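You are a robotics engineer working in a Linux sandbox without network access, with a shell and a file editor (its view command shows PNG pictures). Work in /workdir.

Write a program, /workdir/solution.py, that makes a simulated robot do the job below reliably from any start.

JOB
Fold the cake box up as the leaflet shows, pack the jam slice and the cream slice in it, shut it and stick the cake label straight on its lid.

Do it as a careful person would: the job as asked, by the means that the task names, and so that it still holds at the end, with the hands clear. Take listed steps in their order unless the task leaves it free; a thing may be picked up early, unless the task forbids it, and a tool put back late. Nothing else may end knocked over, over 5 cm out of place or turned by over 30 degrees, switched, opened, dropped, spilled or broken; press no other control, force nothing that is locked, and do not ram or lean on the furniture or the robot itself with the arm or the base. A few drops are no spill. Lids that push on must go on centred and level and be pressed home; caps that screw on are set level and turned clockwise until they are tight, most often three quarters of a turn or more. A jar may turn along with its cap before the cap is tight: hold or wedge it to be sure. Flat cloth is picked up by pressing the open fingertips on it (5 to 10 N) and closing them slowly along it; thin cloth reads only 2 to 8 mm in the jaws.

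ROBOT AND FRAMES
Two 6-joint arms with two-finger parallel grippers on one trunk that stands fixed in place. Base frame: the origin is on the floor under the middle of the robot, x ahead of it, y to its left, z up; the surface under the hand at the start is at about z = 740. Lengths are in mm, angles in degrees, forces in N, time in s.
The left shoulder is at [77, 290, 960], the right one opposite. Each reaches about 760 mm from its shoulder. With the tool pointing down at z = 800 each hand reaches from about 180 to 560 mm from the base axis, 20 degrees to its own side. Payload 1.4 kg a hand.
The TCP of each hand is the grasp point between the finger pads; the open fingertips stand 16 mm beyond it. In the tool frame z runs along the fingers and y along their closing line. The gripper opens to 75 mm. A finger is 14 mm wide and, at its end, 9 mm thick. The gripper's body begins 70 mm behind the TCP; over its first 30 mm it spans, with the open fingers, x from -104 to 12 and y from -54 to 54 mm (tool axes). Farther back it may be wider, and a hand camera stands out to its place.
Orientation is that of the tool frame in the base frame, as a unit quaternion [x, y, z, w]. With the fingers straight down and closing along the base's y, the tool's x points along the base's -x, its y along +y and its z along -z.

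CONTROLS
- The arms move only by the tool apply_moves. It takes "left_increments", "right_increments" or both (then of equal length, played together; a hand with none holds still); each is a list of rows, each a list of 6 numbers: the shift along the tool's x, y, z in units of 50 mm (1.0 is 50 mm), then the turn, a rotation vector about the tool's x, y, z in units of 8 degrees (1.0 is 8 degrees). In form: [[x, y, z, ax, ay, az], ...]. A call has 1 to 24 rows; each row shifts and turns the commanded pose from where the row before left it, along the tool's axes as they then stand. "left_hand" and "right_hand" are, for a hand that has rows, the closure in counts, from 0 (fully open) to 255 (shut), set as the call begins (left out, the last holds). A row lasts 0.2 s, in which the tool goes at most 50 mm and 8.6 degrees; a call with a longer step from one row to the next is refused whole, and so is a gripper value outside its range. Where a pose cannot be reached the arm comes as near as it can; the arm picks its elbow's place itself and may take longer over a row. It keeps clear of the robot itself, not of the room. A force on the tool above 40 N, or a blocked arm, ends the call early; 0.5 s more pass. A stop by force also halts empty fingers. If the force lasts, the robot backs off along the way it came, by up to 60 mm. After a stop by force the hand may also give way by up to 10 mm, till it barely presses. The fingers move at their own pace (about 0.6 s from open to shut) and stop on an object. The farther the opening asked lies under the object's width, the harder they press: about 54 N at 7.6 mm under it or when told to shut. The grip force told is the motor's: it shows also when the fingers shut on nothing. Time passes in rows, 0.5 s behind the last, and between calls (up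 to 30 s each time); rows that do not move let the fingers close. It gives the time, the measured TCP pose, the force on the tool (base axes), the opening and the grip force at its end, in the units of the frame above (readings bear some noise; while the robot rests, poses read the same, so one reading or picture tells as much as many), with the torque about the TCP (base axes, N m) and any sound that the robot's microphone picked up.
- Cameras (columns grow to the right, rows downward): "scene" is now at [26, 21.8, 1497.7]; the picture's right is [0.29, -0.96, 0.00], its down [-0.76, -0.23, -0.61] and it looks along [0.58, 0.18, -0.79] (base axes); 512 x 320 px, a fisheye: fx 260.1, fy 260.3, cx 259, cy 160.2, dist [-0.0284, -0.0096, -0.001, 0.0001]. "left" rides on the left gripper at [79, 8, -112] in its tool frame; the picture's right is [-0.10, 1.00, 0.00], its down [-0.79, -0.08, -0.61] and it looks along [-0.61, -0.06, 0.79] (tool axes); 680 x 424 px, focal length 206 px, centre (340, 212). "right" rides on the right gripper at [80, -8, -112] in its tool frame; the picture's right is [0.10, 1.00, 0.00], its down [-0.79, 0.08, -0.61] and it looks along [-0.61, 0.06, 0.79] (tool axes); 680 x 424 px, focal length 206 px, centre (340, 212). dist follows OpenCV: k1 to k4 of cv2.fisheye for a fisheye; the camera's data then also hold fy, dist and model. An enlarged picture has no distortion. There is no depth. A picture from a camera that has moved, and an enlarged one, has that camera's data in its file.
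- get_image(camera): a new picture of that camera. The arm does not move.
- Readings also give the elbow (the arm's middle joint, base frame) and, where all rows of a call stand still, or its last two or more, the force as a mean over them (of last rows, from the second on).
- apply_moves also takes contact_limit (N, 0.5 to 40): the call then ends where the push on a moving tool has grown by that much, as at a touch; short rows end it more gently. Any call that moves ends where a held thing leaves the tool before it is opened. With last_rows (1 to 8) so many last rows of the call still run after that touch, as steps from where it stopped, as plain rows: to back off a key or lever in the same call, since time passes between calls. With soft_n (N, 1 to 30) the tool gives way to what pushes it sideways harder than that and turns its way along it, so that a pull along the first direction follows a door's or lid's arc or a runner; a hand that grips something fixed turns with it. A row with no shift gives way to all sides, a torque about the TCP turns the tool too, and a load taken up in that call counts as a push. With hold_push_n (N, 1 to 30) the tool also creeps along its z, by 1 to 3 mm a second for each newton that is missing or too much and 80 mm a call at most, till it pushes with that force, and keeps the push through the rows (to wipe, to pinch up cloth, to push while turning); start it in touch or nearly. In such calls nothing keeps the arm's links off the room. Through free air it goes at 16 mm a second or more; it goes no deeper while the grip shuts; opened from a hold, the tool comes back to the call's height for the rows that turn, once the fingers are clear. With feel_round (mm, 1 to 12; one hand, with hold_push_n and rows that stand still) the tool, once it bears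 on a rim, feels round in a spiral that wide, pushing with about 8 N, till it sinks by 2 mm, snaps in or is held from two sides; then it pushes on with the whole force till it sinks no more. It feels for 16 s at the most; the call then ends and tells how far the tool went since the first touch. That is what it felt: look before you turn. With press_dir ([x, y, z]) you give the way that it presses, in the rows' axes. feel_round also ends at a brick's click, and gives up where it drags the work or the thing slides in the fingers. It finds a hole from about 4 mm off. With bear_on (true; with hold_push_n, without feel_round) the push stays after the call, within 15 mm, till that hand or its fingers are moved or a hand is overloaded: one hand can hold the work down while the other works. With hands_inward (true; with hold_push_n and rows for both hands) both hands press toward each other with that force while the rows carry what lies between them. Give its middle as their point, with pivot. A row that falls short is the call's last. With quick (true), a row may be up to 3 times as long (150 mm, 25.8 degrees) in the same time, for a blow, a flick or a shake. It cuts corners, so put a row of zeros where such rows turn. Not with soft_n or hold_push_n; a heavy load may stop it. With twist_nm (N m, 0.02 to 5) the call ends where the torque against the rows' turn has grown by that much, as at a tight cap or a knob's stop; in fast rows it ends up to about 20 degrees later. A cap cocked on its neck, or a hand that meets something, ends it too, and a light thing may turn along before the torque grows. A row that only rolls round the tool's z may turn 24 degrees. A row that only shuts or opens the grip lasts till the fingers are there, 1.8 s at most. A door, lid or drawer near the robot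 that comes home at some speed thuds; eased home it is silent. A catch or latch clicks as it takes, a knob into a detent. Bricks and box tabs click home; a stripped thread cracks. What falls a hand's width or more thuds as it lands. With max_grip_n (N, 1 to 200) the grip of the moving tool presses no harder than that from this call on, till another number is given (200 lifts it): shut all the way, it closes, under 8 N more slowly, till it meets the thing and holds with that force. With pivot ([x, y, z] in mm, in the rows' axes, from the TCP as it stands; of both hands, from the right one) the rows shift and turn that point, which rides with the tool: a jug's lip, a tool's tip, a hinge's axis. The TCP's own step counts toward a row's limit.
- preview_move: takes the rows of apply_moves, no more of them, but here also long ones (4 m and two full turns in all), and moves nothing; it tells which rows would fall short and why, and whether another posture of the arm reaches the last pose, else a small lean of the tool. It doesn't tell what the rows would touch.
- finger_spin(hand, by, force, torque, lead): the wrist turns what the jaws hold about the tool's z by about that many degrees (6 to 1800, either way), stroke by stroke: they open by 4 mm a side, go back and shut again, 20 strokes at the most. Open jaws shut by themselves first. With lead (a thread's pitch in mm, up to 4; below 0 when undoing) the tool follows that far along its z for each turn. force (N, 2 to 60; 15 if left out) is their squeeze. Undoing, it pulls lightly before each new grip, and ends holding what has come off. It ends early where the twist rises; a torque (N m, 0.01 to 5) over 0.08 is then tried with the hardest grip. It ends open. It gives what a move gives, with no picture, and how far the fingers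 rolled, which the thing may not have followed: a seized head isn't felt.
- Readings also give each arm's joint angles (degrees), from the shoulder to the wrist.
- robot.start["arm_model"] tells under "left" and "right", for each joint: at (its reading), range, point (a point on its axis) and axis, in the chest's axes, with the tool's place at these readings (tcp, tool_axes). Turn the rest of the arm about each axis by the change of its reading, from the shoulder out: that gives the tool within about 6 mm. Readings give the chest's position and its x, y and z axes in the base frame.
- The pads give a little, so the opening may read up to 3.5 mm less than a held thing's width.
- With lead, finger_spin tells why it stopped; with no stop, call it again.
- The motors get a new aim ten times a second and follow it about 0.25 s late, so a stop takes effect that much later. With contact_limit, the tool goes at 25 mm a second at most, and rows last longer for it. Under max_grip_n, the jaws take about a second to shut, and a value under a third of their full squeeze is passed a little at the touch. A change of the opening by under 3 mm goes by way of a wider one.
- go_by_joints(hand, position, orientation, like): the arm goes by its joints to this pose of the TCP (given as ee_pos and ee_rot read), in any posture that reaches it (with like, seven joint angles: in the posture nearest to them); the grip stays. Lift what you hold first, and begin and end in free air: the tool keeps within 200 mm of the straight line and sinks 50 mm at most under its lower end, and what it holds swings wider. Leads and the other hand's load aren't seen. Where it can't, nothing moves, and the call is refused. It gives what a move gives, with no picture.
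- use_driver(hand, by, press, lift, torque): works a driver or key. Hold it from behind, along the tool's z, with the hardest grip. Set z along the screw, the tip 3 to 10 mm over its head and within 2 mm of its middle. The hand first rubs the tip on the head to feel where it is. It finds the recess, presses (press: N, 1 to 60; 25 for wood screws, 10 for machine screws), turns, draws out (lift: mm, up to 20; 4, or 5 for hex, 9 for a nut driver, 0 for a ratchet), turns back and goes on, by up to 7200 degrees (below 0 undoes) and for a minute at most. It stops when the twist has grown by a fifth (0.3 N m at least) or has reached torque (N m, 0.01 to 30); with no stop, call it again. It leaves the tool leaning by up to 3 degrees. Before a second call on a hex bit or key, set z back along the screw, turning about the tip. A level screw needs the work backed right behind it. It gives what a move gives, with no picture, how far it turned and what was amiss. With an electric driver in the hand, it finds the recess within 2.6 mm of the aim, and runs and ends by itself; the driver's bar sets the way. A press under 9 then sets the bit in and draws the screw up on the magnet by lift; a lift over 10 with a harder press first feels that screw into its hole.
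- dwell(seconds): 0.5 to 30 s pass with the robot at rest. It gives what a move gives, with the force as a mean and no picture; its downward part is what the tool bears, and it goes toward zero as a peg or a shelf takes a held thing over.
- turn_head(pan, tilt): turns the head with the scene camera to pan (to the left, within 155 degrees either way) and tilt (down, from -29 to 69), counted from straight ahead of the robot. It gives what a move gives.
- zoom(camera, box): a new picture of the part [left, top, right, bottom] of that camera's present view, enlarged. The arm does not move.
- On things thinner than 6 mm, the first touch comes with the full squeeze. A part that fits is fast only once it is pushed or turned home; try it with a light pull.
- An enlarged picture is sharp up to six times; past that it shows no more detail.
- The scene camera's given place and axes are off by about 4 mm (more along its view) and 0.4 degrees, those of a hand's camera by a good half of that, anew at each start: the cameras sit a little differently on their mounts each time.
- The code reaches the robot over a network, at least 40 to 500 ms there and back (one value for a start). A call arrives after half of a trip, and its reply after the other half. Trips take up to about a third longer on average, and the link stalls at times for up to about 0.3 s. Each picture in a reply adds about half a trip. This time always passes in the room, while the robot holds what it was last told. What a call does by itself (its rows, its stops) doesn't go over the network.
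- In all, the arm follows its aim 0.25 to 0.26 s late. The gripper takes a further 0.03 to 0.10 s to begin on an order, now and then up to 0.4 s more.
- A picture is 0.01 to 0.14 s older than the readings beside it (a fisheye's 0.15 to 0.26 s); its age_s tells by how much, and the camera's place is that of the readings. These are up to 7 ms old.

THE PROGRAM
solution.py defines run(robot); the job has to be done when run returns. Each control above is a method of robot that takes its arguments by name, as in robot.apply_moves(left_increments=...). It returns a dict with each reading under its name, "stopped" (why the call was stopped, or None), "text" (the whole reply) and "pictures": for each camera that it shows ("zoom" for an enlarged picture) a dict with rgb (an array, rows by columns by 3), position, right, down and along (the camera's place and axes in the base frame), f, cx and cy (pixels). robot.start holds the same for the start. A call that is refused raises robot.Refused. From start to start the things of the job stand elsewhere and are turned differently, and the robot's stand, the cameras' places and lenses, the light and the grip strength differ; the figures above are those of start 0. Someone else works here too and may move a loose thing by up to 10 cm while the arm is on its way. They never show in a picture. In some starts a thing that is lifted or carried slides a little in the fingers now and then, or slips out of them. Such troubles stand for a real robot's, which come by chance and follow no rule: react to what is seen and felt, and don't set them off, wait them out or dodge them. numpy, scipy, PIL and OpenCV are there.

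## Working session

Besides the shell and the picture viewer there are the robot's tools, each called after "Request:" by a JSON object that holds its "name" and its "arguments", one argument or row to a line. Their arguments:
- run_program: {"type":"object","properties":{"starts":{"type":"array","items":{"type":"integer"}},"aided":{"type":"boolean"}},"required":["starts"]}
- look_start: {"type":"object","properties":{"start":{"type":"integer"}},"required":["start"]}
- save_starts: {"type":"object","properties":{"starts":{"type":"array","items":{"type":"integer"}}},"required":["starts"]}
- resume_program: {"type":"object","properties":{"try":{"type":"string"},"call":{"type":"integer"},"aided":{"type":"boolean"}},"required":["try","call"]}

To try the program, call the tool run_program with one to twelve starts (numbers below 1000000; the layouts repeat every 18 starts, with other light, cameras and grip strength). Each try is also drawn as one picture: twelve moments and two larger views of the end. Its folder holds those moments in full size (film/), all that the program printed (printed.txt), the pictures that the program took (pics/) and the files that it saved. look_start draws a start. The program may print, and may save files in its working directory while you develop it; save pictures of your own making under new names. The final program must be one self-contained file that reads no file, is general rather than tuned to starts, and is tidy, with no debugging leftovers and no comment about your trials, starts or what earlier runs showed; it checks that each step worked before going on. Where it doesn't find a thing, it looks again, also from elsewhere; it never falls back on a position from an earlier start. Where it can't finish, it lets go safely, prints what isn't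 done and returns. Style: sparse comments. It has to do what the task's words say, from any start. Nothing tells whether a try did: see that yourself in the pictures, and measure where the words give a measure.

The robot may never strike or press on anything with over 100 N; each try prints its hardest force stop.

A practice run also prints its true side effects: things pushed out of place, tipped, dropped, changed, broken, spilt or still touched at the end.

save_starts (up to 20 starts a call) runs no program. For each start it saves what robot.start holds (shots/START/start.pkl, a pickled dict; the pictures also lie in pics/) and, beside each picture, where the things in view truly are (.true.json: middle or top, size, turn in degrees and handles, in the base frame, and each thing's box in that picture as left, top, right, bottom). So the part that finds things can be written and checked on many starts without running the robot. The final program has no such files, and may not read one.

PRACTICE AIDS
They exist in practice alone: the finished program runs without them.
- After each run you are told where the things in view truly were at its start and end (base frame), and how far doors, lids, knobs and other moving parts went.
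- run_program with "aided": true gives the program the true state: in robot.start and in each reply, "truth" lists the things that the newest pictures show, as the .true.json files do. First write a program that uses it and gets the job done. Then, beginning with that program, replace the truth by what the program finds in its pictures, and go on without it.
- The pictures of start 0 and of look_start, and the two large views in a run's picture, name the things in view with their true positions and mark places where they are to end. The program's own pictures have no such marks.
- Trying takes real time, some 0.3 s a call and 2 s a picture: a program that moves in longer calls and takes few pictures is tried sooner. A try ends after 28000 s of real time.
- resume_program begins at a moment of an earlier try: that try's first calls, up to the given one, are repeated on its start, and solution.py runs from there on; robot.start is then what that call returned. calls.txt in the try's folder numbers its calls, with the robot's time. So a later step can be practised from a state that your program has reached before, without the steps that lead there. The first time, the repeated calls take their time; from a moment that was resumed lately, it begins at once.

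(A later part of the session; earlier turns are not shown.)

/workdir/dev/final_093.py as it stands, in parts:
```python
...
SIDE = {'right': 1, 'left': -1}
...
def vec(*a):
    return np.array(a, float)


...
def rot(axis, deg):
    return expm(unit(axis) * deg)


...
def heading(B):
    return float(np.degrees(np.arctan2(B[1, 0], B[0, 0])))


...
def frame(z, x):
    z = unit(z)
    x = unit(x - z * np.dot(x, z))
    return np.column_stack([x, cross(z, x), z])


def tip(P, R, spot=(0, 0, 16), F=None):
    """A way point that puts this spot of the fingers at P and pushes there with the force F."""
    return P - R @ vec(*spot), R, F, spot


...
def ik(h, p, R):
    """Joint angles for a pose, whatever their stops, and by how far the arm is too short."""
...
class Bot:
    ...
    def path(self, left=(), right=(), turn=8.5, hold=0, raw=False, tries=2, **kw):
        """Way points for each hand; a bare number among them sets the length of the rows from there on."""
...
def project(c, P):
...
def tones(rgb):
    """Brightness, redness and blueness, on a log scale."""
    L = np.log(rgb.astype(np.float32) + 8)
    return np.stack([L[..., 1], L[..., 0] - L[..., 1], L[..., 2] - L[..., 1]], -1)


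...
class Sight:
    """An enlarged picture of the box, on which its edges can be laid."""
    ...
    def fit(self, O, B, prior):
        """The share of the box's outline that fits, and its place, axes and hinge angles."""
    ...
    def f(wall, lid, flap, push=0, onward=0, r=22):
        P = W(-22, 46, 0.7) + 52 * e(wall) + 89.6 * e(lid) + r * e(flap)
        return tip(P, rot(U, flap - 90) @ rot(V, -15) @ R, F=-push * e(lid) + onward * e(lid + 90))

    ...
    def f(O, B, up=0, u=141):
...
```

View /workdir/pics/m.png

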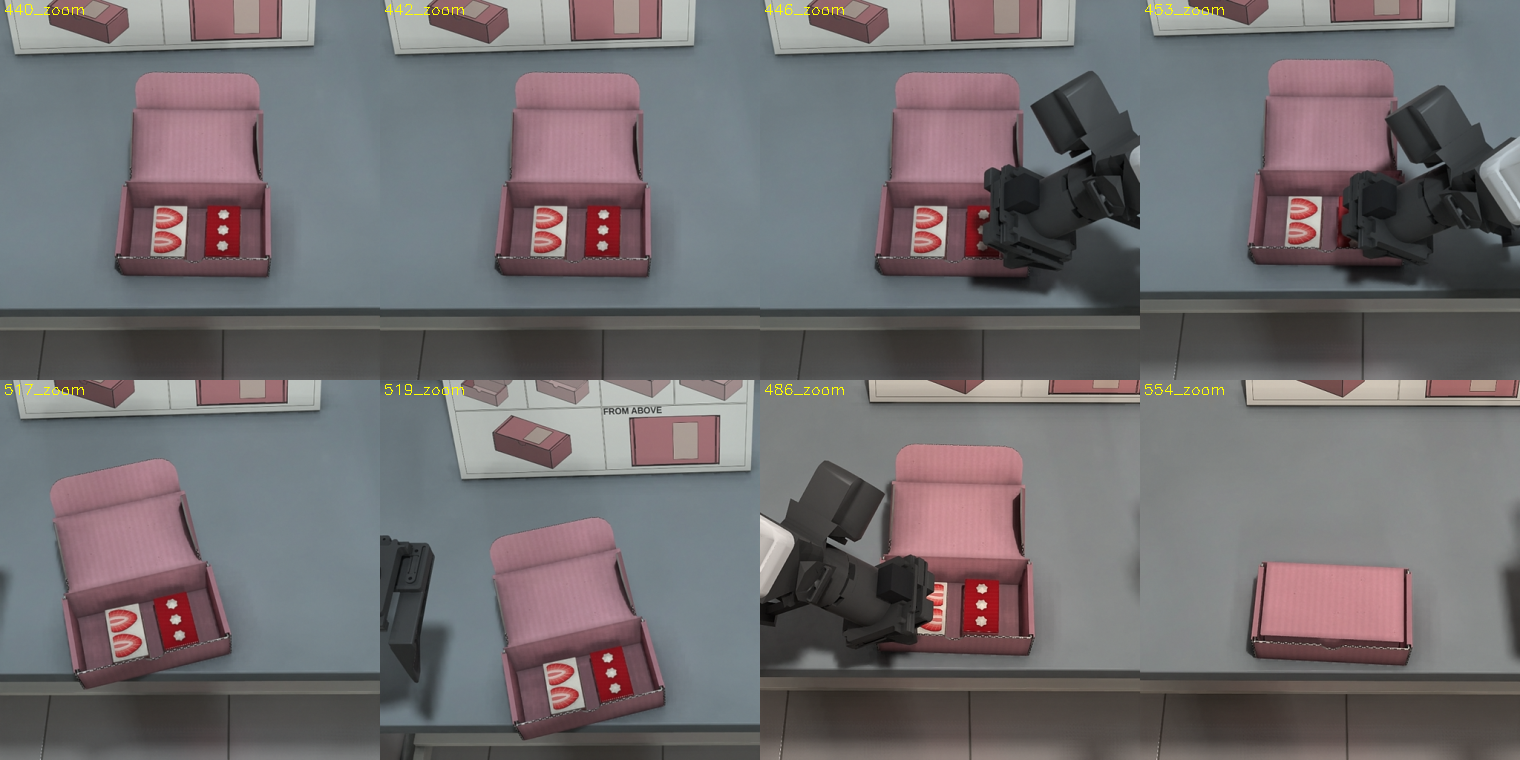

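```bash
cd /workdir; cat runs/096_start213/pics/554_zoom.json; echo; sed -n 466,572p solution.py; sed -n 625,630p solution.py; grep -n "def look" -A32 dev/f1.py | cut -c1-260 | head -60; cat dev/sh.py
```

```text
{"position": [18.9, 0.1, 1486.1], "right": [0.0017, -1.0, 0.0], "down": [-0.8832, -0.0015, -0.469], "along": [0.469, 0.0008, -0.8832], "f": 953.2, "cx": 235.5, "cy": 297.3, "age_s": 0.169}

def camera_pose(c):
    return vec(*c['position']), np.column_stack([c['right'], c['down'], c['along']])


def with_pose(c, p, R):
    return dict(c, position=p, right=R[:, 0], down=R[:, 1], along=R[:, 2])


def project(c, P):
    d = P - c['position']
    x, y, z = d @ c['right'], d @ c['down'], d @ c['along']
    if c.get('model') == 'fisheye':
        r = np.hypot(x, y) + 1e-09
        t = np.arctan2(r, z)
        k = c['dist']
        bent = t * (1 + k[0] * t ** 2 + k[1] * t ** 4 + k[2] * t ** 6 + k[3] * t ** 8)
        return np.stack([c['cx'] + c['f'] * bent * x / r, c['cy'] + c['fy'] * bent * y / r], -1)
    return np.stack([c['cx'] + c['f'] * x / z, c['cy'] + c['f'] * y / z], -1)


def in_view(c, P, margin=0):
    uv = project(c, P)
    return (uv > margin).all(-1) & (uv < vec(*c['rgb'].shape[1::-1])
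        - margin).all(-1) & ((P - c['position']) @ c['along'] > 15)


def sample(img, uv):
    uv = (uv - 0.5).astype(np.float32)
    return cv2.remap(img, uv[..., 0], uv[..., 1], cv2.INTER_LINEAR, borderMode=cv2.BORDER_REPLICATE)


def tones(rgb):
    """Brightness, redness and blueness, on a log scale."""
    L = np.log(rgb.astype(np.float32) + 8)
    return np.stack([L[..., 1], L[..., 0] - L[..., 1], L[..., 2] - L[..., 1]], -1)


def plan_view(c, centre, z, half, mm):
    """The picture's tones laid on the level z: columns along x, rows along y."""
    g = np.arange(-half, half + mm / 2, mm)
    P = np.stack(np.broadcast_arrays(centre[0] + g, centre[1] + g[:, None], z), -1)
    blur = mm * c['f'] / norm(vec(*centre[:2], z) - c['position']) / 2.5
    return (tones(sample(cv2.GaussianBlur(c['rgb'], (0, 0), max(blur, 0.3)), project(c, P))) * in_view(c, P)[..., None],
        P)


def peak(s):
    return float(np.clip((s[0] - s[2]) / min(2 * (s[0] - 2 * s[1] + s[2]), -1e-09), -0.5, 0.5))


def match(img, pattern, yaws, mm, floor):
    """Best score, offset from the image's middle, and turn of the pattern."""
    n = len(img)
    mid = (n - 1) / 2
    found = []
    # a layer of fixed grain keeps bare places from scoring
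    grain = (np.indices((n, n)).sum(0) % 2 * 2 - 1).astype(np.float32) * floor
    pattern = np.dstack([pattern, np.zeros(pattern.shape[:2])]).astype(np.float32)
    for yaw in yaws:
        upright = cv2.warpAffine(img, cv2.getRotationMatrix2D((mid, mid), float(yaw), 1), (n, n),
            borderMode=cv2.BORDER_REPLICATE)
        S = cv2.matchTemplate(np.dstack([upright, grain]), pattern, cv2.TM_CCOEFF_NORMED)
        inner = S[1:-1, 1:-1]
        j, i = np.unravel_index(inner.argmax(), inner.shape)
        S = S[j:j + 3, i:i + 3]
        at = vec(i + 1 + peak(S[1]), j + 1 + peak(S[:, 1])) + (vec(*pattern.shape[1::-1]) - 1) / 2 - mid
        found.append((float(S[1, 1]), rot(Z, yaw) @ vec(*at * mm, 0), float(yaw)))
    k = int(np.argmax([f[0] for f in found]))
    score, at, yaw = found[k]
    if 0 < k < len(found) - 1:
        yaw += peak([f[0] for f in found[k - 1:k + 2]]) * (yaws[1] - yaws[0])
    return score, at, yaw


def top_view(name, mm, ground, border):
    """The tones of a slice or the label from above."""
    fine = 4
    nx, ny = (int(size / mm) for size in ((56, 78) if name == LABEL else (68, 40 + 2 * border)))
    x, y = np.meshgrid(*[(np.arange(n * fine) + 0.5 - n * fine / 2) * mm / fine for n in (nx, ny)])
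    img = np.full((*x.shape, 3), (228, 220, 205), np.uint8)
    if name == 'jam slice':
        img[np.hypot(abs(abs(x) - 10.5) - 10.5, y) > 7] = (165, 22, 35)
    elif name == 'cream slice':
        for half, tall, colour in ((14, 33, (200, 65, 60)), (6.5, 23, (222, 165, 150))):
            img[(np.hypot((abs(x) - 16) / half, np.maximum(y + 16, 0) / tall) < 1) & (y > -16)] = colour
    else:
        img[(abs(x) < 17) & (y < 7) & (y > -25)] = (195, 180, 170)
        img[np.hypot(x / 7, (y - 20) / 8) < 1] = (185, 45, 40)
    img[(abs(x) > 24) | (abs(y) > 35) if name == LABEL else abs(y) > 20.5] = ground
    return tones(cv2.GaussianBlur(cv2.resize(img, (nx, ny), interpolation=cv2.INTER_AREA), (0, 0), 0.7))


def find(c, name, near, reach, yaw=None, ground=(70, 70, 70), close=False):
    """Score, place and turn of a slice or the label within reach of near, at its height."""

    def layers(T):
        # close to, glare and the shadow of the hand spoil the brightness
        return np.clip(T[..., 1:2], -0.2, 0.6) if close else T[..., :2].copy()

    yaws = np.arange(-180, 0 if name == 'jam slice' else 180, 10.0) if yaw is None else yaw + np.arange(-30, 31, 10.0)
    for mm, half in ((2.5, reach), (1.0, 8)):
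        view = plan_view(c, near, near[2], half + 50, mm)[0]
        pattern = top_view(name, mm, ground, 7 if close else 0)
        score, at, yaw = match(layers(view), layers(pattern), yaws, mm, 0.05 if close else 0.2)
        near = near + at
        yaws = yaw + np.arange(-8, 9, 2.0)
def pink_level(c, O, B):
    P = O + EDGE_AT[ON_RIM] @ B.T * 0.7
    uv = project(c, P[in_view(c, P)])
    return float(np.percentile(tones(sample(c['rgb'], uv[None]))[0, :, 1], 65)) if len(uv) else 0.35


273:def look(b,*away):
274-    """Measures the box; gives a function from its frame to the robot's, and its axes u and v."""
275-    def fit_at(O,B):
276-        sight=Sight(b,O+B@V(0,55,20))
277-        return (*sight.fit(O,B,b.prior),sight)
278-    b.aside(*away)
279-    if not b.seen:
280-        best=fit_at(b.O,b.B)
281-        for turn,enough in((0,.5 if b.exits else .78),(90,.6),(-90,.6),(180,.6)):
282-            if best[0]<enough and not(turn and b.exits):
283-                _,O,yaw=find_box(b.scene(),b.O,170,{n:p[0] for n,p in b.prior.items()},heading(b.B)+turn+np.arange(-48,49,6.)); best=max(best,fit_at(O,rot(Z,yaw)),key=lambda f:f[0])
284-        dev_look(b,best)
285-        if best[0]<.45: raise Upset('the box is not clear to see')
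286-        _,b.O,b.B,b.A,b.sight=best; b.seen=True
287-    O,B=b.O,b.B
288-    return (lambda *p:O+B@V(*p)),*B.T[:2]
289-def confirm(b,*away,**least):
290-    """Checks that these hinges have been folded far enough."""
291-    look(b,*away)
292-    for hinge,angle in least.items():
293-        if b.A[hinge]<angle: raise Upset(f'hinge {hinge} stands at {b.A[hinge]:.0f} degrees')
294-        b.prior[hinge]=(b.A[hinge],min(b.prior[hinge][1],6))
295-def moved(b):
296-    """Whether there is card where there was none at the last look."""
297-    now=Sight(b,b.sight.focus); before=cv2.dilate(np.maximum(b.sight.pink,b.sight.hidden),np.ones((11,11)))>.3
298-    stray=cv2.morphologyEx((now.card&~now.arms&~before).astype(np.uint8),cv2.MORPH_OPEN,np.ones((5,5))).sum()
299-    dev_stray(b,stray)
300-    return stray>450
301-def unmoved(b):
302-    if moved(b): raise Upset('the box has been moved')
303-def views_of(b,name):
304-    """Pictures to look for a thing in, with where to look and how far round."""
305-    h,near,reach=('right',V(440,-390,TABLE+75),190) if name==LABEL else('left',V(440,230,TABLE+27),260); b.stow(h)
import re,glob,sys
for d in sorted(glob.glob(f'/workdir/runs/{sys.argv[1]}_start*'),key=lambda s:int(s.split('start')[1])):
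    L=open(d+'/log.txt').read()
    if '== shut_lid' not in L: continue
    L=L[L.index('== shut_lid'):]; S=L.split('== lay_label')[0]; out=[]
    for l in S.split('\n'):
        m=re.search(r'bw=(-?\d+)\S* l=(-?\d+)\S* tf=(-?\d+)',l)
        if m:
            tag=l.split()[2]; bw,li,tf=map(int,m.groups())
            if tag in('backstop',): out.append('B')
            elif tag in('left',): out.append(f'{tag}:{bw},{li},{tf}')
            elif tag.startswith('[') and 78<bw+li<160: out.append(f'{tf}')
    print(d.split('start')[1],*out,'|',*re.findall(r'held (-?[\d.]+) ',L),'|',*re.findall(r'sunk (\S+ ?\d*)',L))
```

```bash
cd /workdir; for r in 089 090 091; do python3 dev/sh.py $r 2>&1 | cut -c1-230; done | head -120
```

```text
0 99 107 115 B 106 104 101 102 102 104 left:88,95,84 | 27.0 27.0 | 6.5 9.0 39
2 106 114 B 108 105 105 104 103 106 left:88,94,85 | 28.0 27.0 | 4.4 9.7 38
3 103 109 115 B 110 105 107 106 106 106 left:89,93,86 | 26.0 26.0 | 5.5 9.9 38
5 99 104 113 B 108 108 106 105 107 108 left:87,95,84 | 17.0 17.0 | 4.0 11.4 38
6 115 112 B 109 106 102 103 102 105 left:89,94,85 | 17.0 17.0 | 5.6 8.1 43 8.3 43 9.0 38
7 100 110 115 B 108 105 102 101 102 102 left:84,98,80 | 19.0 20.0 | 4.3 10.9 38
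10 108 B 106 106 102 102 103 106 left:84,98,80 | 20.0 20.0 | 5.4 11.0 38
11 101 112 118 B 109 105 102 100 104 106 left:87,95,84 | 22.0 23.0 | 4.4 9.6 38
12 113 111 B 108 105 104 102 100 106 left:86,97,82 | 17.0 18.0 | 4.6 9.0 38
15 101 107 113 B 110 103 101 100 101 106 left:89,94,85 | 21.0 21.0 | 7.0 9.8 38
16 110 107 B 111 109 106 108 107 108 left:91,91,88 | -6.0 19.0 20.0 | 4.4 10.5 38 4.5 10.3 38
17 108 112 B 109 106 104 104 103 107 left:87,96,83 | 15.0 16.0 | 5.8 8.4 37 8.7 37
100 108 105 B 106 103 105 105 104 105 left:88,95,84 | 19.0 19.0 | 4.6 10.9 38
102 108 105 B 106 104 103 103 102 103 left:86,97,82 | 25.0 26.0 | 4.4 9.5 38
103 101 109 B 107 105 104 104 104 105 left:91,92,88 | 27.0 29.0 | 5.5 9.3 38
104 107 102 B 108 107 109 110 108 109 left:90,92,87 | 19.0 20.0 | 1.1 8.5 38 9.9 38
105 102 112 B 107 106 107 106 105 105 left:87,96,83 | 18.0 18.0 | 3.6 9.6 38
106 105 104 B 108 106 106 107 106 110 left:91,92,88 | -4.0 30.0 30.0 | 6.4 10.2 38 6.0 10.6 38
109 99 97 106 B 105 103 103 104 102 103 left:87,96,83 | 17.0 17.0 | 7.0 9.9 38
112 100 97 106 B 107 108 109 107 108 107 left:87,96,83 | 28.0 28.0 | 5.8 10.9 38
116 98 105 104 B 108 110 110 108 111 111 left:88,94,85 | 20.0 21.0 | 5.1 9.9 38
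117 105 104 B 105 104 105 106 106 107 left:88,94,85 | 28.0 29.0 | 4.2 10.0 38
108 101 107 B 105 106 104 106 104 105 left:86,96,82 | 17.0 18.0 | 6.2 9.6 38
110 95 99 108 B 100 107 106 105 103 106 left:90,92,87 | 16.0 17.0 | 4.1 10.8 38
111 99 101 113 B 110 109 108 106 107 107 left:87,95,84 | 17.0 17.0 | 6.5 9.6 39
113 108 102 B 105 106 106 105 106 106 left:87,96,83 | 18.0 18.0 | 4.1 11.6 37
114 102 109 B 109 108 108 112 111 111 left:88,95,84 | 19.0 20.0 | 5.7 9.0 37
115 97 104 110 B 108 107 107 106 106 108 left:88,94,85 | 20.0 20.0 | 4.7 10.9 37
119 103 109 B 110 107 109 113 112 112 left:89,94,85 | 16.0 17.0 | 4.1 10.1 37
121 109 B 104 102 101 100 101 103 left:92,91,88 | 31.0 31.0 | 6.1 9.6 38
122 93 102 B 106 107 109 106 109 108 left:89,94,85 | 21.0 20.0 | 4.8 8.1 37 9.5 37
125 106 108 B 108 107 106 112 109 110 left:88,95,84 | 20.0 22.0 | 5.4 9.1 38
134 101 105 B 102 102 104 104 105 105 left:86,96,83 left:91,92,87 | 28.0 28.0 | 5.5 10.4 37
135 101 106 B 104 103 104 104 104 105 left:88,95,84 | 20.0 21.0 | 5.5 10.0 38
```

```bash
cd /workdir; for s in 090_start112 091_start122 089_start6; do echo "#### $s"; sed -n '/== shut_lid/,/== lay_label/p' runs/$s/log.txt | cut -c1-170 | head -48; done; grep -n "def follow" -A62 dev/f2.py | cut -c1-300
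```

```text
#### 090_start112
== shut_lid
403 LOOK q0.98 [0.2 0.8] 0.8  riw89-5
406 STRAY 0
412 718 held fw=89 bw=84 | 383 58 -89.0 2 [ 38 -37  34] [-1  1 -5]
413 LOOK q0.63 [  0.7 -10.1] 0.7 tilt2 fw89-11 bw84-4 l-64+12 tf44-19 rlw99+8 riw89-4
418 727 [-0.  2.] fw=89 bw=84 l=-63 tf=44 llw=98 rlw=99 | 383 58 -89.0 1 [-37 169 134] [-4 -8 -2]
421 731 [2. 6.] fw=89 bw=84 l=-62 tf=52 llw=98 rlw=99 | 382 58 -89.0 1 [-39 154 133] [4 5 3]
425 735 [9. 5.] fw=89 bw=84 l=-44 tf=54 llw=98 rlw=99 | 382 58 -89.0 1 [-37 121 159] [0 2 0]
427 738 [5. 7.] fw=89 bw=84 l=-31 tf=77 llw=98 rlw=99 | 382 58 -89.0 1 [-39  84 161] [-4 -9 -3]
430 742 [12.  5.] fw=88 bw=84 l=-12 tf=83 llw=98 rlw=99 | 382 58 -89.0  [-36  61 151] [3 6 0]
434 746 [6. 7.] fw=88 bw=84 l=-5 tf=100 llw=98 rlw=99 | 382 58 -89.0  [-35  45 141] [-5 -8 -4]
437 749 [7. 0.] fw=88 bw=84 l=3 tf=97 llw=98 rlw=99 | 382 58 -89.0  [-36  41 140] [-3 -6 -6]
441 753 [3. 7.] fw=88 bw=84 l=11 tf=106 llw=98 rlw=99 | 382 58 -89.0  [-37  30 134] [ 0  0 -1]
447 764 backstop fw=85? bw=84 l=10 tf=106 llw=98 rlw=99 | 380 59 -90.0  [-8 55 32] [ 0 -1  1]
450 767 [0. 6.] fw=85? bw=84 l=21 tf=107 llw=98 rlw=99 | 379 59 -90.0  [-35  14 127] [-2 -2 -2]
451 768 [-1.  5.] fw=85? bw=84 l=29 tf=108 llw=98 rlw=99 | 379 59 -90.0  [-37   1 117] [-1 -3 -2]
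454 771 [-5.  4.] fw=85? bw=84 l=40 tf=109 llw=98 rlw=99 | 379 59 -90.0  [-38 -12 101] [-1 -2 -1]
457 774 [-6. -3.] fw=85 bw=84 l=51 tf=107 llw=98 rlw=99 | 379 59 -90.0  [-38 -21  87] [-2 -1 -4]
458 776 [-6. -2.] fw=85 bw=84 l=62 tf=108 llw=98 rlw=99 | 379 59 -90.0  [-38 -26  72] [-3 -2 -2]
462 780 [-16. -10.] fw=85 bw=84 l=69 tf=107 llw=98 rlw=99? | 379 58 -90.0  [-35 -29  59] [-1  0 -2]
467 785 [8. 7.] fw=85 bw=84 l=85 tf=90 llw=98 rlw=99 | 374 61 -88.0  [-40   0  72] [1 2 0]
470 788 [5. 4.] fw=85 bw=84 l=85 tf=90 llw=98 rlw=99 | 374 61 -88.0  [-40  -1  70] [ 0 -1 -1]
471 790 [5. 3.] fw=85 bw=84 l=85 tf=89 llw=98 rlw=99 | 374 61 -88.0  [-39  -3  62] [ 2  4 -2]
472 791 [5. 2.] fw=85 bw=84 l=94 tf=84 llw=98 rlw=99 | 374 61 -88.0  [-39  -4  54] [ 0  1 -4]
473 792 home fw=85 bw=84 l=98 tf=80 llw=98 rlw=99 | 374 61 -88.0  [-39  -5  50] [ 0  1 -5]
474 795 shut fw=85? bw=84 l=98 tf=80 llw=98 rlw=99 | 374 61 -88.0  [-37  -4 121] [0 0 1]
477 LOOK q0.95 [-0.4 -0. ] 0.8  tf80-5 rlw99-11 rwt90+5 llw98-10
480 809 pressed fw=85 bw=84 l=98 tf=80 | 374 61 -88.0  [-29 -13  47] [ 0 -1 -8]
481 811 58 fw=85 bw=85 l=97 tf=81 | 374 61 -88.0  [-28 -15  47] [-1  1 -8]
482 812 49 fw=85 bw=86 l=97 tf=82 | 374 61 -88.0  [-28 -15  48] [-1  2 -8]
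483 814 44 fw=85 bw=86 l=96 tf=82 | 374 61 -88.0  [-28 -16  48] [ 1  3 -7]
484 816 39 fw=86 bw=87 l=96 tf=83 | 375 61 -88.0  [-28 -15  48] [ 0  2 -8]
485 817 50 fw=86 bw=87 l=96 tf=83 | 376 62 -89.0  [-28 -13  48] [-2 -1 -8]
486 820 62 fw=86 bw=87 l=96 tf=83 | 378 62 -89.0  [-27  -9  50] [-1 -1  1]
487 822 left fw=86 bw=87 l=96 tf=83 | 378 62 -89.0  [-27  -7 117] [-1 -2  1]
489 LOOK q0.96 [-0.9 -0.2] 0.0  tf83-4 rlw99-13 riw89-4 llw98-10
== lay_label
#### 091_start122
== shut_lid
422 LOOK q0.95 [-0.8  0.9] 0.0  tf46-4 rlw101-13 rwt89+5 lwt89+4 liw90-4
425 STRAY 0
431 805 held fw=90 bw=84 | 386 56 -92.0 1 [ 39 -39  33] [-1  0 -5]
432 LOOK q0.93 [-0.7  0.3] -0.2 tilt1 tf46-5 rlw101+8 rwt89+4 liw90-4
435 812 [1. 5.] fw=90 bw=84 l=-67 tf=45 llw=98 rlw=101 | 386 56 -92.0 1 [-39 168 119] [ 0 -2  1]
436 813 [2. 5.] fw=90 bw=84 l=-67 tf=51 llw=98 rlw=101 | 386 56 -92.0 1 [-40 153 122] [2 0 1]
440 819 [8. 6.] fw=90 bw=84 l=-48 tf=55 llw=98 rlw=101 | 386 56 -92.0 1 [-40 120 154] [ 6 11  4]
442 822 [6. 9.] fw=90 bw=84 l=-28 tf=65 llw=98 rlw=101 | 386 56 -92.0 1 [-39  78 162] [-2 -6 -2]
445 826 [12.  5.] fw=89 bw=84 l=-12 tf=76 llw=98 rlw=101 | 385 55 -92.0  [-36  57 151] [3 7 1]
448 829 [6. 7.] fw=89 bw=84 l=-6 tf=96 llw=98 rlw=101 | 384 55 -92.0  [-34  41 143] [0 1 0]
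452 833 [ 8. -1.] fw=89 bw=84 l=2 tf=93 llw=98 rlw=101 | 384 55 -92.0  [-36  37 141] [ 2  6 -3]
456 838 [5. 5.] fw=89 bw=84 l=10 tf=102 llw=98 rlw=101 | 384 55 -92.0  [-36  24 136] [ 7 17  4]
462 850 backstop fw=87? bw=84 l=10 tf=101 llw=98 rlw=101 | 384 55 -92.0  [-9 47 31] [ 0 -1  1]
465 853 [2. 5.] fw=87? bw=84 l=24 tf=106 llw=98 rlw=101 | 384 55 -92.0  [-36   5 127] [ 0  2 -1]
466 854 [1. 5.] fw=87? bw=84 l=30 tf=107 llw=98 rlw=101 | 384 55 -92.0  [-36  -8 117] [-1  0 -2]
469 857 [-6.  3.] fw=87? bw=84 l=40 tf=109 llw=98 rlw=101 | 384 55 -92.0  [-38 -20 102] [ 0 -2 -1]
472 861 [-5. -1.] fw=87 bw=84 l=51 tf=106 llw=98 rlw=101 | 384 55 -92.0  [-38 -31  88] [ 1  2 -2]
473 862 [-5. -0.] fw=87 bw=84 l=61 tf=109 llw=98 rlw=101? | 384 55 -92.0  [-38 -34  72] [ 0 -1  0]
477 867 [-17. -11.] fw=87 bw=84 l=68 tf=108 llw=98 rlw=101? | 384 55 -92.0  [-35 -37  60] [ 3  1 -3]
482 873 [10.  7.] fw=87 bw=85 l=84 tf=91 llw=98 rlw=101? | 378 57 -90.0  [-41 -11  73] [4 5 0]
485 876 [5. 6.] fw=87 bw=85 l=84 tf=91 llw=98 rlw=101? | 378 57 -90.0  [-42  -9  70] [ 1 -1  0]
486 878 [5. 5.] fw=87 bw=85 l=84 tf=91 llw=98 rlw=101 | 378 57 -90.0  [-39 -13  62] [4 7 0]
487 879 [6. 4.] fw=87 bw=85 l=92 tf=86 llw=98 rlw=101? | 378 57 -90.0  [-40 -13  54] [ 1  2 -3]
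488 880 home fw=87 bw=85 l=98 tf=81 llw=98 rlw=101? | 377 57 -90.0  [-41 -14  50] [ 2  2 -4]
489 883 shut fw=87? bw=85 l=98 tf=81 llw=98 rlw=101 | 377 57 -90.0  [-38 -14 120] [ 6 10  5]
492 LOOK q0.96 [-0.2  1.1] 0.3  fw87+8 tf81-5 rlw101-17 rwt89+5 llw98-10 liw90-4
495 898 pressed fw=87 bw=85 l=98 tf=81 | 377 57 -90.0  [-29 -14  47] [ 3  2 -9]
496 900 58 fw=87 bw=86 l=96 tf=82 | 377 57 -90.0  [-29 -16  48] [ 2  3 -9]
497 902 49 fw=87 bw=87 l=96 tf=83 | 378 57 -90.0  [-29 -15  47] [ 3  3 -8]
498 904 44 fw=87 bw=88 l=95 tf=84 | 379 57 -91.0  [-29 -15  47] [ 3  4 -7]
499 906 39 fw=87 bw=89 l=94 tf=85 | 380 57 -91.0  [-29 -14  48] [ 1  2 -7]
500 908 50 fw=87 bw=89 l=94 tf=85 | 382 57 -92.0  [-28 -12  48] [ 2  0 -7]
501 911 62 fw=87 bw=89 l=94 tf=85 | 384 58 -93.0  [-26  -9  52] [-1  0  1]
502 913 left fw=87 bw=89 l=94 tf=85 | 384 58 -93.0  [-28  -7 117] [4 2 2]
504 LOOK q0.96 [0.1 0.2] 0.0  tf85-5 rlw101-13 riw90-4 llw98-10 lwt90+4 liw90-4
== lay_label
#### 089_start6
== shut_lid
426 LOOK q0.96 [ 0.8 -0.3] -0.3  tf46-4 rlw100-5 riw89-6 llw98-7 liw89-4
429 STRAY 0
435 721 held fw=89 bw=84 | 384 -21 -89.0  [-42 -44  29] [ 1  2 -4]
436 LOOK q0.96 [ 0.9 -0.2] 0.1  tf46-4 riw89-6 llw98+4 liw89-4
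440 729 [-0.  6.] fw=89 bw=84 l=-68 tf=46 llw=98? rlw=100 | 384 -21 -89.0  [ 38 167 120] [ 4 -8  0]
444 733 [4. 1.] fw=89 bw=84 l=-68 tf=51 llw=98? rlw=100 | 384 -21 -89.0  [ 37 151 123] [-1  1 -1]
448 738 [7. 9.] fw=89 bw=84 l=-49 tf=58 llw=98 rlw=100 | 384 -21 -89.0  [ 38 118 154] [-3  5  2]
450 740 [5. 9.] fw=89 bw=84 l=-35 tf=78 llw=98 rlw=100 | 384 -21 -89.0  [ 38  78 163] [ 1 -2  0]
453 744 [9. 4.] fw=89 bw=84 l=-20 tf=89 llw=98 rlw=100 | 384 -21 -89.0  [ 36  56 151] [ 1 -1 -2]
455 746 [7. 5.] fw=89 bw=84 l=-12 tf=103 llw=98 rlw=100 | 384 -21 -89.0  [ 35  40 143] [ 0  2 -1]
459 750 [3. 7.] fw=89 bw=84 l=-4 tf=115 llw=98 rlw=100 | 384 -21 -89.0  [ 36  37 135] [ 0  0 -1]
462 752 [0. 8.] fw=89 bw=84 l=4 tf=112 llw=98 rlw=100 | 384 -21 -89.0  [ 36  25 134] [ 2 -4 -3]
468 763 backstop fw=87? bw=84 l=4 tf=112 llw=98 rlw=100 | 383 -21 -89.0  [11 47 34] [-1 -5  1]
471 766 [-4.  8.] fw=87? bw=84 l=18 tf=109 llw=98 rlw=100 | 383 -21 -89.0  [ 37   6 128] [ 4 -8 -3]
473 768 [-5.  8.] fw=87? bw=84 l=30 tf=106 llw=98 rlw=100 | 383 -21 -89.0  [ 36  -9 117] [ 5 -8 -3]
475 770 [-5.  4.] fw=87? bw=84 l=42 tf=102 llw=98 rlw=100 | 383 -21 -89.0  [ 36 -24 104] [ 4 -4 -2]
477 772 [-7.  1.] fw=87 bw=84 l=54 tf=103 llw=98 rlw=100 | 383 -21 -89.0  [ 38 -31  89] [ 4 -3 -2]
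479 774 [-6. -2.] fw=87 bw=84 l=63 tf=102 llw=98? rlw=100 | 383 -21 -89.0  [ 37 -37  75] [-1  2 -1]
483 778 [-14.  -8.] fw=87 bw=84 l=71 tf=105 llw=98? rlw=100 | 383 -21 -89.0  [ 35 -38  60] [ 1 -1 -2]
488 783 [8. 7.] fw=87 bw=84 l=83 tf=91 llw=98? rlw=100 | 377 -22 -92.0  [40 -9 72] [-2  4  0]
491 786 [5. 5.] fw=87 bw=84 l=83 tf=91 llw=98? rlw=100 | 377 -22 -92.0  [ 41 -11  70] [ 0 -1 -1]
494 789 [3. 1.] fw=87 bw=84 l=88 tf=89 llw=98 rlw=100 | 377 -22 -92.0  [ 38 -12  61] [-1  2 -2]
496 791 [2. 3.] fw=87 bw=84 l=98 tf=80 llw=98? rlw=100 | 377 -22 -92.0  [ 38 -13  53] [ 0  0 -3]
497 792 home fw=87 bw=84 l=98 tf=80 llw=98? rlw=100 | 377 -22 -92.0  [ 38 -13  52] [-2  3 -5]
498 795 shut fw=87? bw=84 l=98 tf=80 llw=98 rlw=100 | 377 -22 -92.0  [ 37 -15 122] [-3  4  2]
501 LOOK q0.97 [0.5 0.6] 0.6  fw87+9 tf80-5 rlw100-12 riw89-4 llw98-10
504 809 pressed fw=87 bw=84 l=98 tf=80 | 377 -22 -92.0  [ 28 -13  50] [-2  2 -9]
505 811 58 fw=87 bw=86 l=97 tf=82 | 378 -22 -91.0  [ 30 -12  50] [-2  2 -8]
506 813 49 fw=87 bw=87 l=95 tf=84 | 379 -22 -91.0  [ 29 -13  50] [-1  3 -8]
507 814 44 fw=87 bw=88 l=95 tf=84 | 379 -22 -91.0  [ 29 -13  50] [-1  3 -8]
508 817 39 fw=87 bw=89 l=94 tf=85 | 379 -22 -91.0  [ 29 -13  50] [-1  3 -9]
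509 818 50 fw=87 bw=89 l=94 tf=85 | 381 -23 -90.0  [ 29 -11  50] [-1  0 -9]
510 821 62 fw=87 bw=89 l=94 tf=85 | 383 -23 -89.0  [27 -8 52] [-1  1  0]
511 822 left fw=87 bw=89 l=94 tf=85 | 383 -23 -89.0  [ 26  -9 118] [-2  2  1]
513 LOOK q0.94 [0.1 0.4] 0.2  tf85-5 rlw100-12 riw89-4 llw98-13 lwt90+4
== lay_label
277:def follow(b,h,bias,across,*way,gap=None):
278-    """Goes through the way points and makes up, across the given axis, for what the load holds the fingers back."""
279-    for p,R,F,spot in way:
280-        for _ in range(4):
281-            b.go(h,8,(p+bias,R,F,spot),turn=5,gap=gap); miss=p+R@V(*spot)-b.at(h); miss-=across*(miss@across); bias=np.clip(bias+.8*miss,-25,25)
282-            if norm(miss)<1.6: break
283-        st(b,np.round(b.B.T@bias)[1:],h)
284-    return bias
285-def backstop(b,h):
286-    """Sets the shut fingers against the back wall; gives how far behind its place that wall's top then is."""
287-    U,Vv=b.B.T[:2]; s=SIDE[h]; R=rot(Vv,s*58)@rot(U,-11)@frame(-Z,-Vv); wall=46.8+42/np.tan(np.radians(b.A['bw']))
288-    def f(u,v,z,force=0): return tip(b.O+b.B@V(s*u,v,z),R,(7.5,0,16),-Vv*force)
289-    way=[f(150,-10,95),f(135,70,85),f(40,66,45),f(-10,62,35)]; b.go(h,*way,gap=0); b.settle(h); b.exits[h]=((),0,[way[3],48,*way[2::-1]]); touch(b,'bw')
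290-    b.go(h,6,f(-10,wall+2,35),f(-10,wall,35,1.5),hold=2); st(b,'backstop',h)
291-    return (b.at(h)-b.O)@Vv-wall
292-def tuck_in(b,h):
293-    """Bends the tuck flap in and leads the lid by it into the box, while the other hand keeps the box from sliding."""
294-    s=SIDE[h]; g=OTHER[h]; hold_front(b,g,42,42,4,90,max(350,b.table['edge']+60))
295-    W,U,Vv=look(b,h); e=slant(Vv); hinge=W(s*36,46,.7)+52*e(b.A['bw']); lid,flap=b.A['bw']+b.A['l'],b.A['tf']; tell(b,'fw','bw','l','tf','llw','rlw')
296-    def tool(lean): return rot(U,lean)@rot(Vv,s*15)@frame(-Z,s*U)
297-    far=np.sign(tool(0)[:,1]@Vv)
298-    def edge(lid,flap,lean,force=0,shift=0): return tip(hinge+89.6*e(lid)+46.4*e(lid+flap)+shift,tool(lean),(7.5,-far*34,3),-force*e(lid))
299-    def push(lid,flap,lean,force,gap=44):
300-        outer=8*(lid+flap<180+lean); P=hinge+89.6*e(lid)+(29+outer)*e(lid+flap)-.75*e(lid+flap+90)
301-        return tip(P,tool(lean),(7.5,-far*(gap/2+outer),16),-force*e(lid))
302-    def press(lid,lean,gap,force,up=0): return tip(hinge+60*e(lid)-.75*e(lid+90)+Z*up,tool(lean),(7.5,far*gap/2,16),-Z*force)
303-    touch(b,'tf','l'); b.go(h,edge(lid,flap,28,0,Vv*20+Z*35),30,edge(lid,flap,28,0,Vv*20-Z*4),gap=44); bias=follow(b,h,np.zeros(3),U,edge(lid,flap,28,0,Vv*8)); peek(b,h)
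304-    b.expect(l=(95,70),tf=(80,18),llw=(88,5),rlw=(88,5))
305-    bias=follow(b,h,bias,U,edge(lid+1,flap+7,28,1,-Z*3),edge((lid+55)/2,(flap+70)/2,28,1.5),edge(53,71,24,2.5),push(64,87,15,3),push(73,99,6,3.5),push(80,104,-2,3.8))
306-    bias=follow(b,h,bias,U,push(88,104,-7,3.8,38),gap=38); touch(b,'fw',l=2,tf=108); release(b,g); hinge=hinge+Vv*backstop(b,g); touch(b,'tf','l','llw','rlw'); glance(b)
307-    down=((100,107,-8),(112,109,-3),(125,111,10),(137,111,22),(147,111,30),(156,109,30)); bias=follow(b,h,bias,U,*[push(*p,4,38) for p in down]); touch(b,'tf','l','llw','rlw',l=68,tf=105); glance(b)
308-    for lid,lean,gap,force in((160,20,42,2),(163,8,54,2),(172,-5,62,3),(180,-5,62,4)): bias=follow(b,h,bias,U,press(lid,lean,gap,force),gap=gap); touch(b,'tf','l',l=88,tf=90)
309-    p,*rest=press(180,-5,62,7); b.go(h,6,(p+bias,*rest),hold=2); st(b,'home',h)
310-    b.go(h,6,press(180,-5,62,0),press(180,-5,62,0,12),30,press(180,-5,62,0,70)); st(b,'shut',h); release(b,g); look(b,*HANDS); b.prior.update(l=(b.A['l'],10),tf=(b.A['tf'],10))
311-def press_home(b,h):
312-    """Presses the lid down and draws it forward, so that the tuck flap bears on the front wall."""
313-    W,U,Vv=look(b,*HANDS); s=SIDE[h]; R=rot(U,25)@rot(Vv,s*15)@frame(-Z,s*U); far=np.sign(R[:,1]@Vv); touch(b,'l','tf','fw'); tell(b,'fw','bw','l','tf')
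314-    def f(gap,z,force=0): return tip(W(s*25,-7,z),R,(7.5,far*gap/2,16),-Z*force)
315-    b.go(h,f(70,120),f(70,85),gap=70); b.settle(h); b.go(h,10,f(70,54),f(70,53,8),hold=2); b.expect(l=(90,10),tf=(85,10),bw=(88,2.5)); st(b,'pressed',h)
316-    for gap in(58,49,44,39,50,62): b.go(h,6,f(gap,53,8 if gap<60 else 0),gap=gap,max_grip_n=6,hold=3); st(b,gap,h)
317-    b.go(h,10,f(62,70),35,f(62,120),max_grip_n=200); st(b,'left',h)
318-def shut_lid(b):
319-    look(b,*HANDS); h='left' if b.O[1]>15 else 'right'
320-    if b.A['l']<-20: tuck_in(b,h)
321-    if b.A['l']<65: raise Upset('the tuck flap has missed the box')
322-    press_home(b,h); confirm(b,*HANDS,l=82)
323-def check_label(b,h):
324-    """A label that is well held shows its strawberry between the fingers, above their tips."""
325-    c=b.hand_view(h)[0]; p,R=b.pose(h); y,z=np.meshgrid(np.arange(-14,15.),np.arange(-40,61.))
326-    red=cv2.blur(tones(sample(c['rgb'],project(c,p+np.stack(np.broadcast_arrays(-45,y,z),-1)@R.T)))[...,1],(9,7)); note('  held',16-z.flat[red.argmax()],round(float(red.max()-np.median(red)),2))
327-    if red.max()-np.median(red)<.6 or z.flat[red.argmax()]>10: raise Upset('the label is not in the fingers')
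328-def take_label(b,h):
329-    """Bows the label up between the fingers, so that they keep off its glue."""
330-    b.stow(h); look(b,OTHER[h]); P,yaw=locate(b,LABEL); along=rot(Z,yaw)[:,1]; R=frame(-Z,-along); P=P-along*24.5
331-    b.go(h,tip(P+Z*60,R),tip(P+Z*25,R),gap=62); b.settle(h,2); P=close_look(b,h,LABEL)-along*24.5; b.go(h,tip(P+Z*12,R),8,tip(P+Z*5,R)); b.settle(h,2)
332-    def depth(): return P[2]-b.at(h)[2]
333-    for k in range(5):
334-        if depth()<3.2: b.nudge(h,-Z*min(4-depth(),6)-along*2*(k>2),4)
335-    '# sinking while the jaws close slowly makes the label bow upward'
336-    b.grip(h,52); b.exits[h]=([tip(P+Z*4,R)],58,[tip(P+Z*60,R)]); note('  sunk',round(depth(),1)); b.nudge(h,-Z*7,1,gap=38.5,max_grip_n=6,hold=1); note('  sunk',round(depth(),1),b.gap(h))
337-    for _ in range(3):
338-        if depth()<8.5 or b.gap(h)>45: b.nudge(h,-Z*2-along*1.5,1.2,hold=1); note('  sunk',round(depth(),1),b.gap(h))
339-    b.grip(h,38.5,rows=2); b.go(h,8,tip(P+Z*8,R),hold=1); check_label(b,h)
```

```bash
cd /workdir; cat > dev/lk.py <<'E'
import sys,json,glob,pickle,importlib.util
import numpy as np
from PIL import Image
def load(path):
    spec=importlib.util.spec_from_file_location('S',path); S=importlib.util.module_from_spec(spec); spec.loader.exec_module(S); return S
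def pic(f):
    c=json.load(open(f[:-4]+'.json')); c={k:np.array(v,float) if isinstance(v,list) else v for k,v in c.items()}; c['rgb']=np.array(Image.open(f).convert('RGB')); return c
class Fake:
    def __init__(s,S,c,pink,q=None):
        s.c=c; s.pink=pink; s.q={h:S.ik(h,S.vec(300,-S.SIDE[h]*285,925),S.DOWN)[0] for h in S.HANDS}; s.q.update(q or {})
    def scene(s,*a): return s.c
    def joints(s,h): return s.q[h]
def show(S,r): return f'q{r[0]:.2f} {np.round(r[1][:2],1)} {S.heading(r[2]):.1f} '+' '.join(f'{k}{r[3][k]:.0f}' for k in('fw','bw','l','tf','rlw','llw'))
E
cat > /tmp/t1.py <<'E'
import sys; sys.path.insert(0,'/workdir/dev')
from lk import *
S=load('/workdir/dev/final_093.py')
M=pickle.load(open('/workdir/runs/090_start112/marks.pkl','rb')); marks=M[0]
for m in marks:
    if m[0] in(403,413,477): print(m[0],m[1],{k:(round(float(v[0])),round(float(v[1]),1)) for k,v in m[2].items()},m[3],S.heading(m[4]))
print(M[2]['pink'],M[2]['table'],M[2]['eye'])
pr=[m for m in marks if m[0]==403][0][2]; pr2=[m for m in marks if m[0]==413][0][2]; pr3=[m for m in marks if m[0]==477][0][2]
P='/workdir/runs/096_start220/pics/'
c0=pic(sorted(glob.glob(P+'*_zoom.png'))[0]); 
c=pic(P+'442_zoom.png'); O=S.vec(385,58,740); B=np.eye(3)
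T=S.tones(c['rgb']); uv=S.project(c,O+S.vec(0,100,60)).astype(int); pink=float(np.median(T[uv[1]-10:uv[1]+10,uv[0]-10:uv[0]+10,1])); print(pink)
for dp in(0,.04):
    r=S.Sight(Fake(S,c,pink+dp),O).fit(O,B,pr); r=S.Sight(Fake(S,c,pink+dp),O).fit(r[1],r[2],pr); print(show(S,r))
    O1,B1=r[1],r[2]; U,V=B1.T[:2]
    for x in(383,O1[0]):
        O2=S.vec(x,*O1[1:]); R=S.rot(V,42)@S.frame(-S.Z,U); w=S.tip(O2+B1@S.vec(42,-46,28),R)
        r=S.Sight(Fake(S,pic(P+'453_zoom.png'),pink+dp,{'right':S.ik('right',*w[:2])[0]}),O).fit(O2,B1,pr2); print('  held',show(S,r))
P='/workdir/runs/096_start213/pics/'; c=pic(P+'554_zoom.png'); O=S.vec(379,-17,740)
T=S.tones(c['rgb']); uv=S.project(c,O+S.vec(0,0,52)).astype(int); pink=float(np.median(T[uv[1]-10:uv[1]+10,uv[0]-10:uv[0]+10,1])); print(pink)
for dx in(0,4,8,12):
    for dp in(0,.04):
        r=S.Sight(Fake(S,c,pink+dp),O).fit(O+S.vec(dx,0,0),np.eye(3),pr3); print('213',dx,show(S,r))
E
python3 /tmp/t1.py
```

```text
403 shut_lid {'fw': (87, 2.5), 'bw': (86, 2.5), 'l': (-58, 15.0), 'tf': (46, 8.0), 'rfe': (89, 2.0), 'rbe': (89, 2.0), 'rlw': (90, 12.0), 'row': (88, 2.0), 'rwt': (93, 3.0), 'riw': (85, 3.0), 'lfe': (89, 2.0), 'lbe': (89, 2.0), 'llw': (90, 12.0), 'low': (89, 2.0), 'lwt': (93, 3.0), 'liw': (86, 3.0)} [398.14229224  49.84597801 740.        ] -88.74743885003163
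413 tuck_in {'fw': (87, 2.5), 'bw': (86, 2.5), 'l': (-58, 15.0), 'tf': (46, 8.0), 'rfe': (89, 2.0), 'rbe': (89, 2.0), 'rlw': (90, 12.0), 'row': (88, 2.0), 'rwt': (93, 3.0), 'riw': (85, 3.0), 'lfe': (89, 2.0), 'lbe': (89, 2.0), 'llw': (90, 12.0), 'low': (89, 2.0), 'lwt': (93, 3.0), 'liw': (86, 3.0)} [372.          50.05933565 740.        ] -88.77471325091778
477 tuck_in {'fw': (87, 2.5), 'bw': (86, 2.5), 'l': (95, 70.0), 'tf': (80, 18.0), 'rfe': (89, 2.0), 'rbe': (89, 2.0), 'rlw': (88, 5.0), 'row': (88, 2.0), 'rwt': (93, 3.0), 'riw': (85, 3.0), 'lfe': (89, 2.0), 'lbe': (89, 2.0), 'llw': (88, 5.0), 'low': (89, 2.0), 'lwt': (93, 3.0), 'liw': (86, 3.0)} [374.53309979  57.6121544  740.        ] -88.81498022927285
0.27830982208251953 {'edge': 312.0, 'foot': 704.0, 'wall': 584.0} (array([ 2.71124166,  0.6200019 , -1.34468762]), array([[ 1.00007240e+00,  4.31396604e-04, -5.24949334e-03],
       [-6.06262464e-04,  9.99998367e-01, -1.87768418e-03],
       [ 5.24836218e-03,  1.94089142e-03,  1.00007056e+00]]))
-0.08499336242675781
q0.00 [380.3  59. ] -0.3 fw87 bw87 l-22 tf48 rlw90 llw92
  held q0.00 [383.   57.3] 0.2 fw87 bw91 l-21 tf50 rlw90 llw78
  held q0.00 [376.8  57.7] 0.5 fw87 bw91 l-20 tf47 rlw90 llw88
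q0.00 [380.3  59. ] -0.3 fw87 bw87 l-22 tf48 rlw90 llw92
  held q0.00 [383.   57.3] 0.2 fw87 bw91 l-21 tf50 rlw90 llw78
  held q0.00 [376.8  57.7] 0.5 fw87 bw91 l-20 tf47 rlw90 llw88
0.36350059509277344
213 0 q0.00 [389.9 -13.7] -1.7 fw87 bw86 l28 tf81 rlw88 llw88
213 0 q0.00 [388.5 -14.9] 1.4 fw87 bw86 l117 tf80 rlw88 llw88
213 4 q0.00 [396.4 -20.8] 1.0 fw87 bw86 l108 tf80 rlw88 llw88
213 4 q0.00 [397. -18.] 0.9 fw87 bw86 l107 tf80 rlw88 llw88
213 8 q0.00 [396.6 -15.3] 1.4 fw87 bw87 l106 tf80 rlw88 llw88
213 8 q0.00 [396.9 -15.3] 1.3 fw87 bw86 l106 tf80 rlw88 llw88
213 12 q0.00 [400.2 -22.4] -2.9 fw87 bw86 l102 tf80 rlw88 llw88
213 12 q0.01 [398.  -23.9] 0.1 fw87 bw86 l103 tf80 rlw88 llw88
```

```bash
cd /workdir; sed -i 's/B=np.eye(3)/B=S.rot(S.Z,-90)/; s/O+S.vec(0,100,60)/O+S.vec(100,0,60)/; s/fit(O+S.vec(dx,0,0),np.eye(3),pr3)/fit(O+S.vec(dx,0,0),B,pr3)/; /print(m\[0\]/s/print.*/pass/; /print(M\[2\]/d' /tmp/t1.py; python3 /tmp/t1.py
```

```text
0.25437498092651367
q0.35 [385.6  49.7] -90.8 fw92 bw91 l-81 tf46 rlw101 llw101
  held q0.35 [382.   54.4] -90.5 fw88 bw86 l-66 tf46 rlw108 llw100
  held q0.38 [387.3  55.7] -90.5 fw83 bw85 l-62 tf45 rlw106 llw99
q0.31 [385.6  50.4] -90.7 fw93 bw91 l-75 tf47 rlw100 llw103
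  held q0.33 [381.1  54. ] -90.3 fw89 bw87 l-69 tf46 rlw107 llw100
  held q0.38 [387.5  55.2] -90.2 fw83 bw84 l-63 tf45 rlw107 llw99
0.36350059509277344
213 0 q0.96 [382.6 -19.5] -93.1 fw88 bw85 l98 tf77 rlw88 llw88
213 0 q0.94 [382.9 -20.3] -93.1 fw88 bw86 l97 tf78 rlw88 llw88
213 4 q0.96 [382.6 -19.6] -93.1 fw88 bw85 l98 tf77 rlw88 llw88
213 4 q0.94 [382.9 -19.7] -93.1 fw88 bw86 l97 tf78 rlw88 llw88
213 8 q0.96 [382.6 -19.6] -93.1 fw88 bw85 l98 tf77 rlw88 llw88
213 8 q0.94 [382.9 -19.7] -93.1 fw88 bw86 l97 tf78 rlw88 llw88
213 12 q0.96 [382.7 -19.5] -93.1 fw95 bw85 l98 tf77 rlw88 llw88
213 12 q0.94 [383.2 -19.7] -93.1 fw95 bw86 l97 tf78 rlw88 llw88
```

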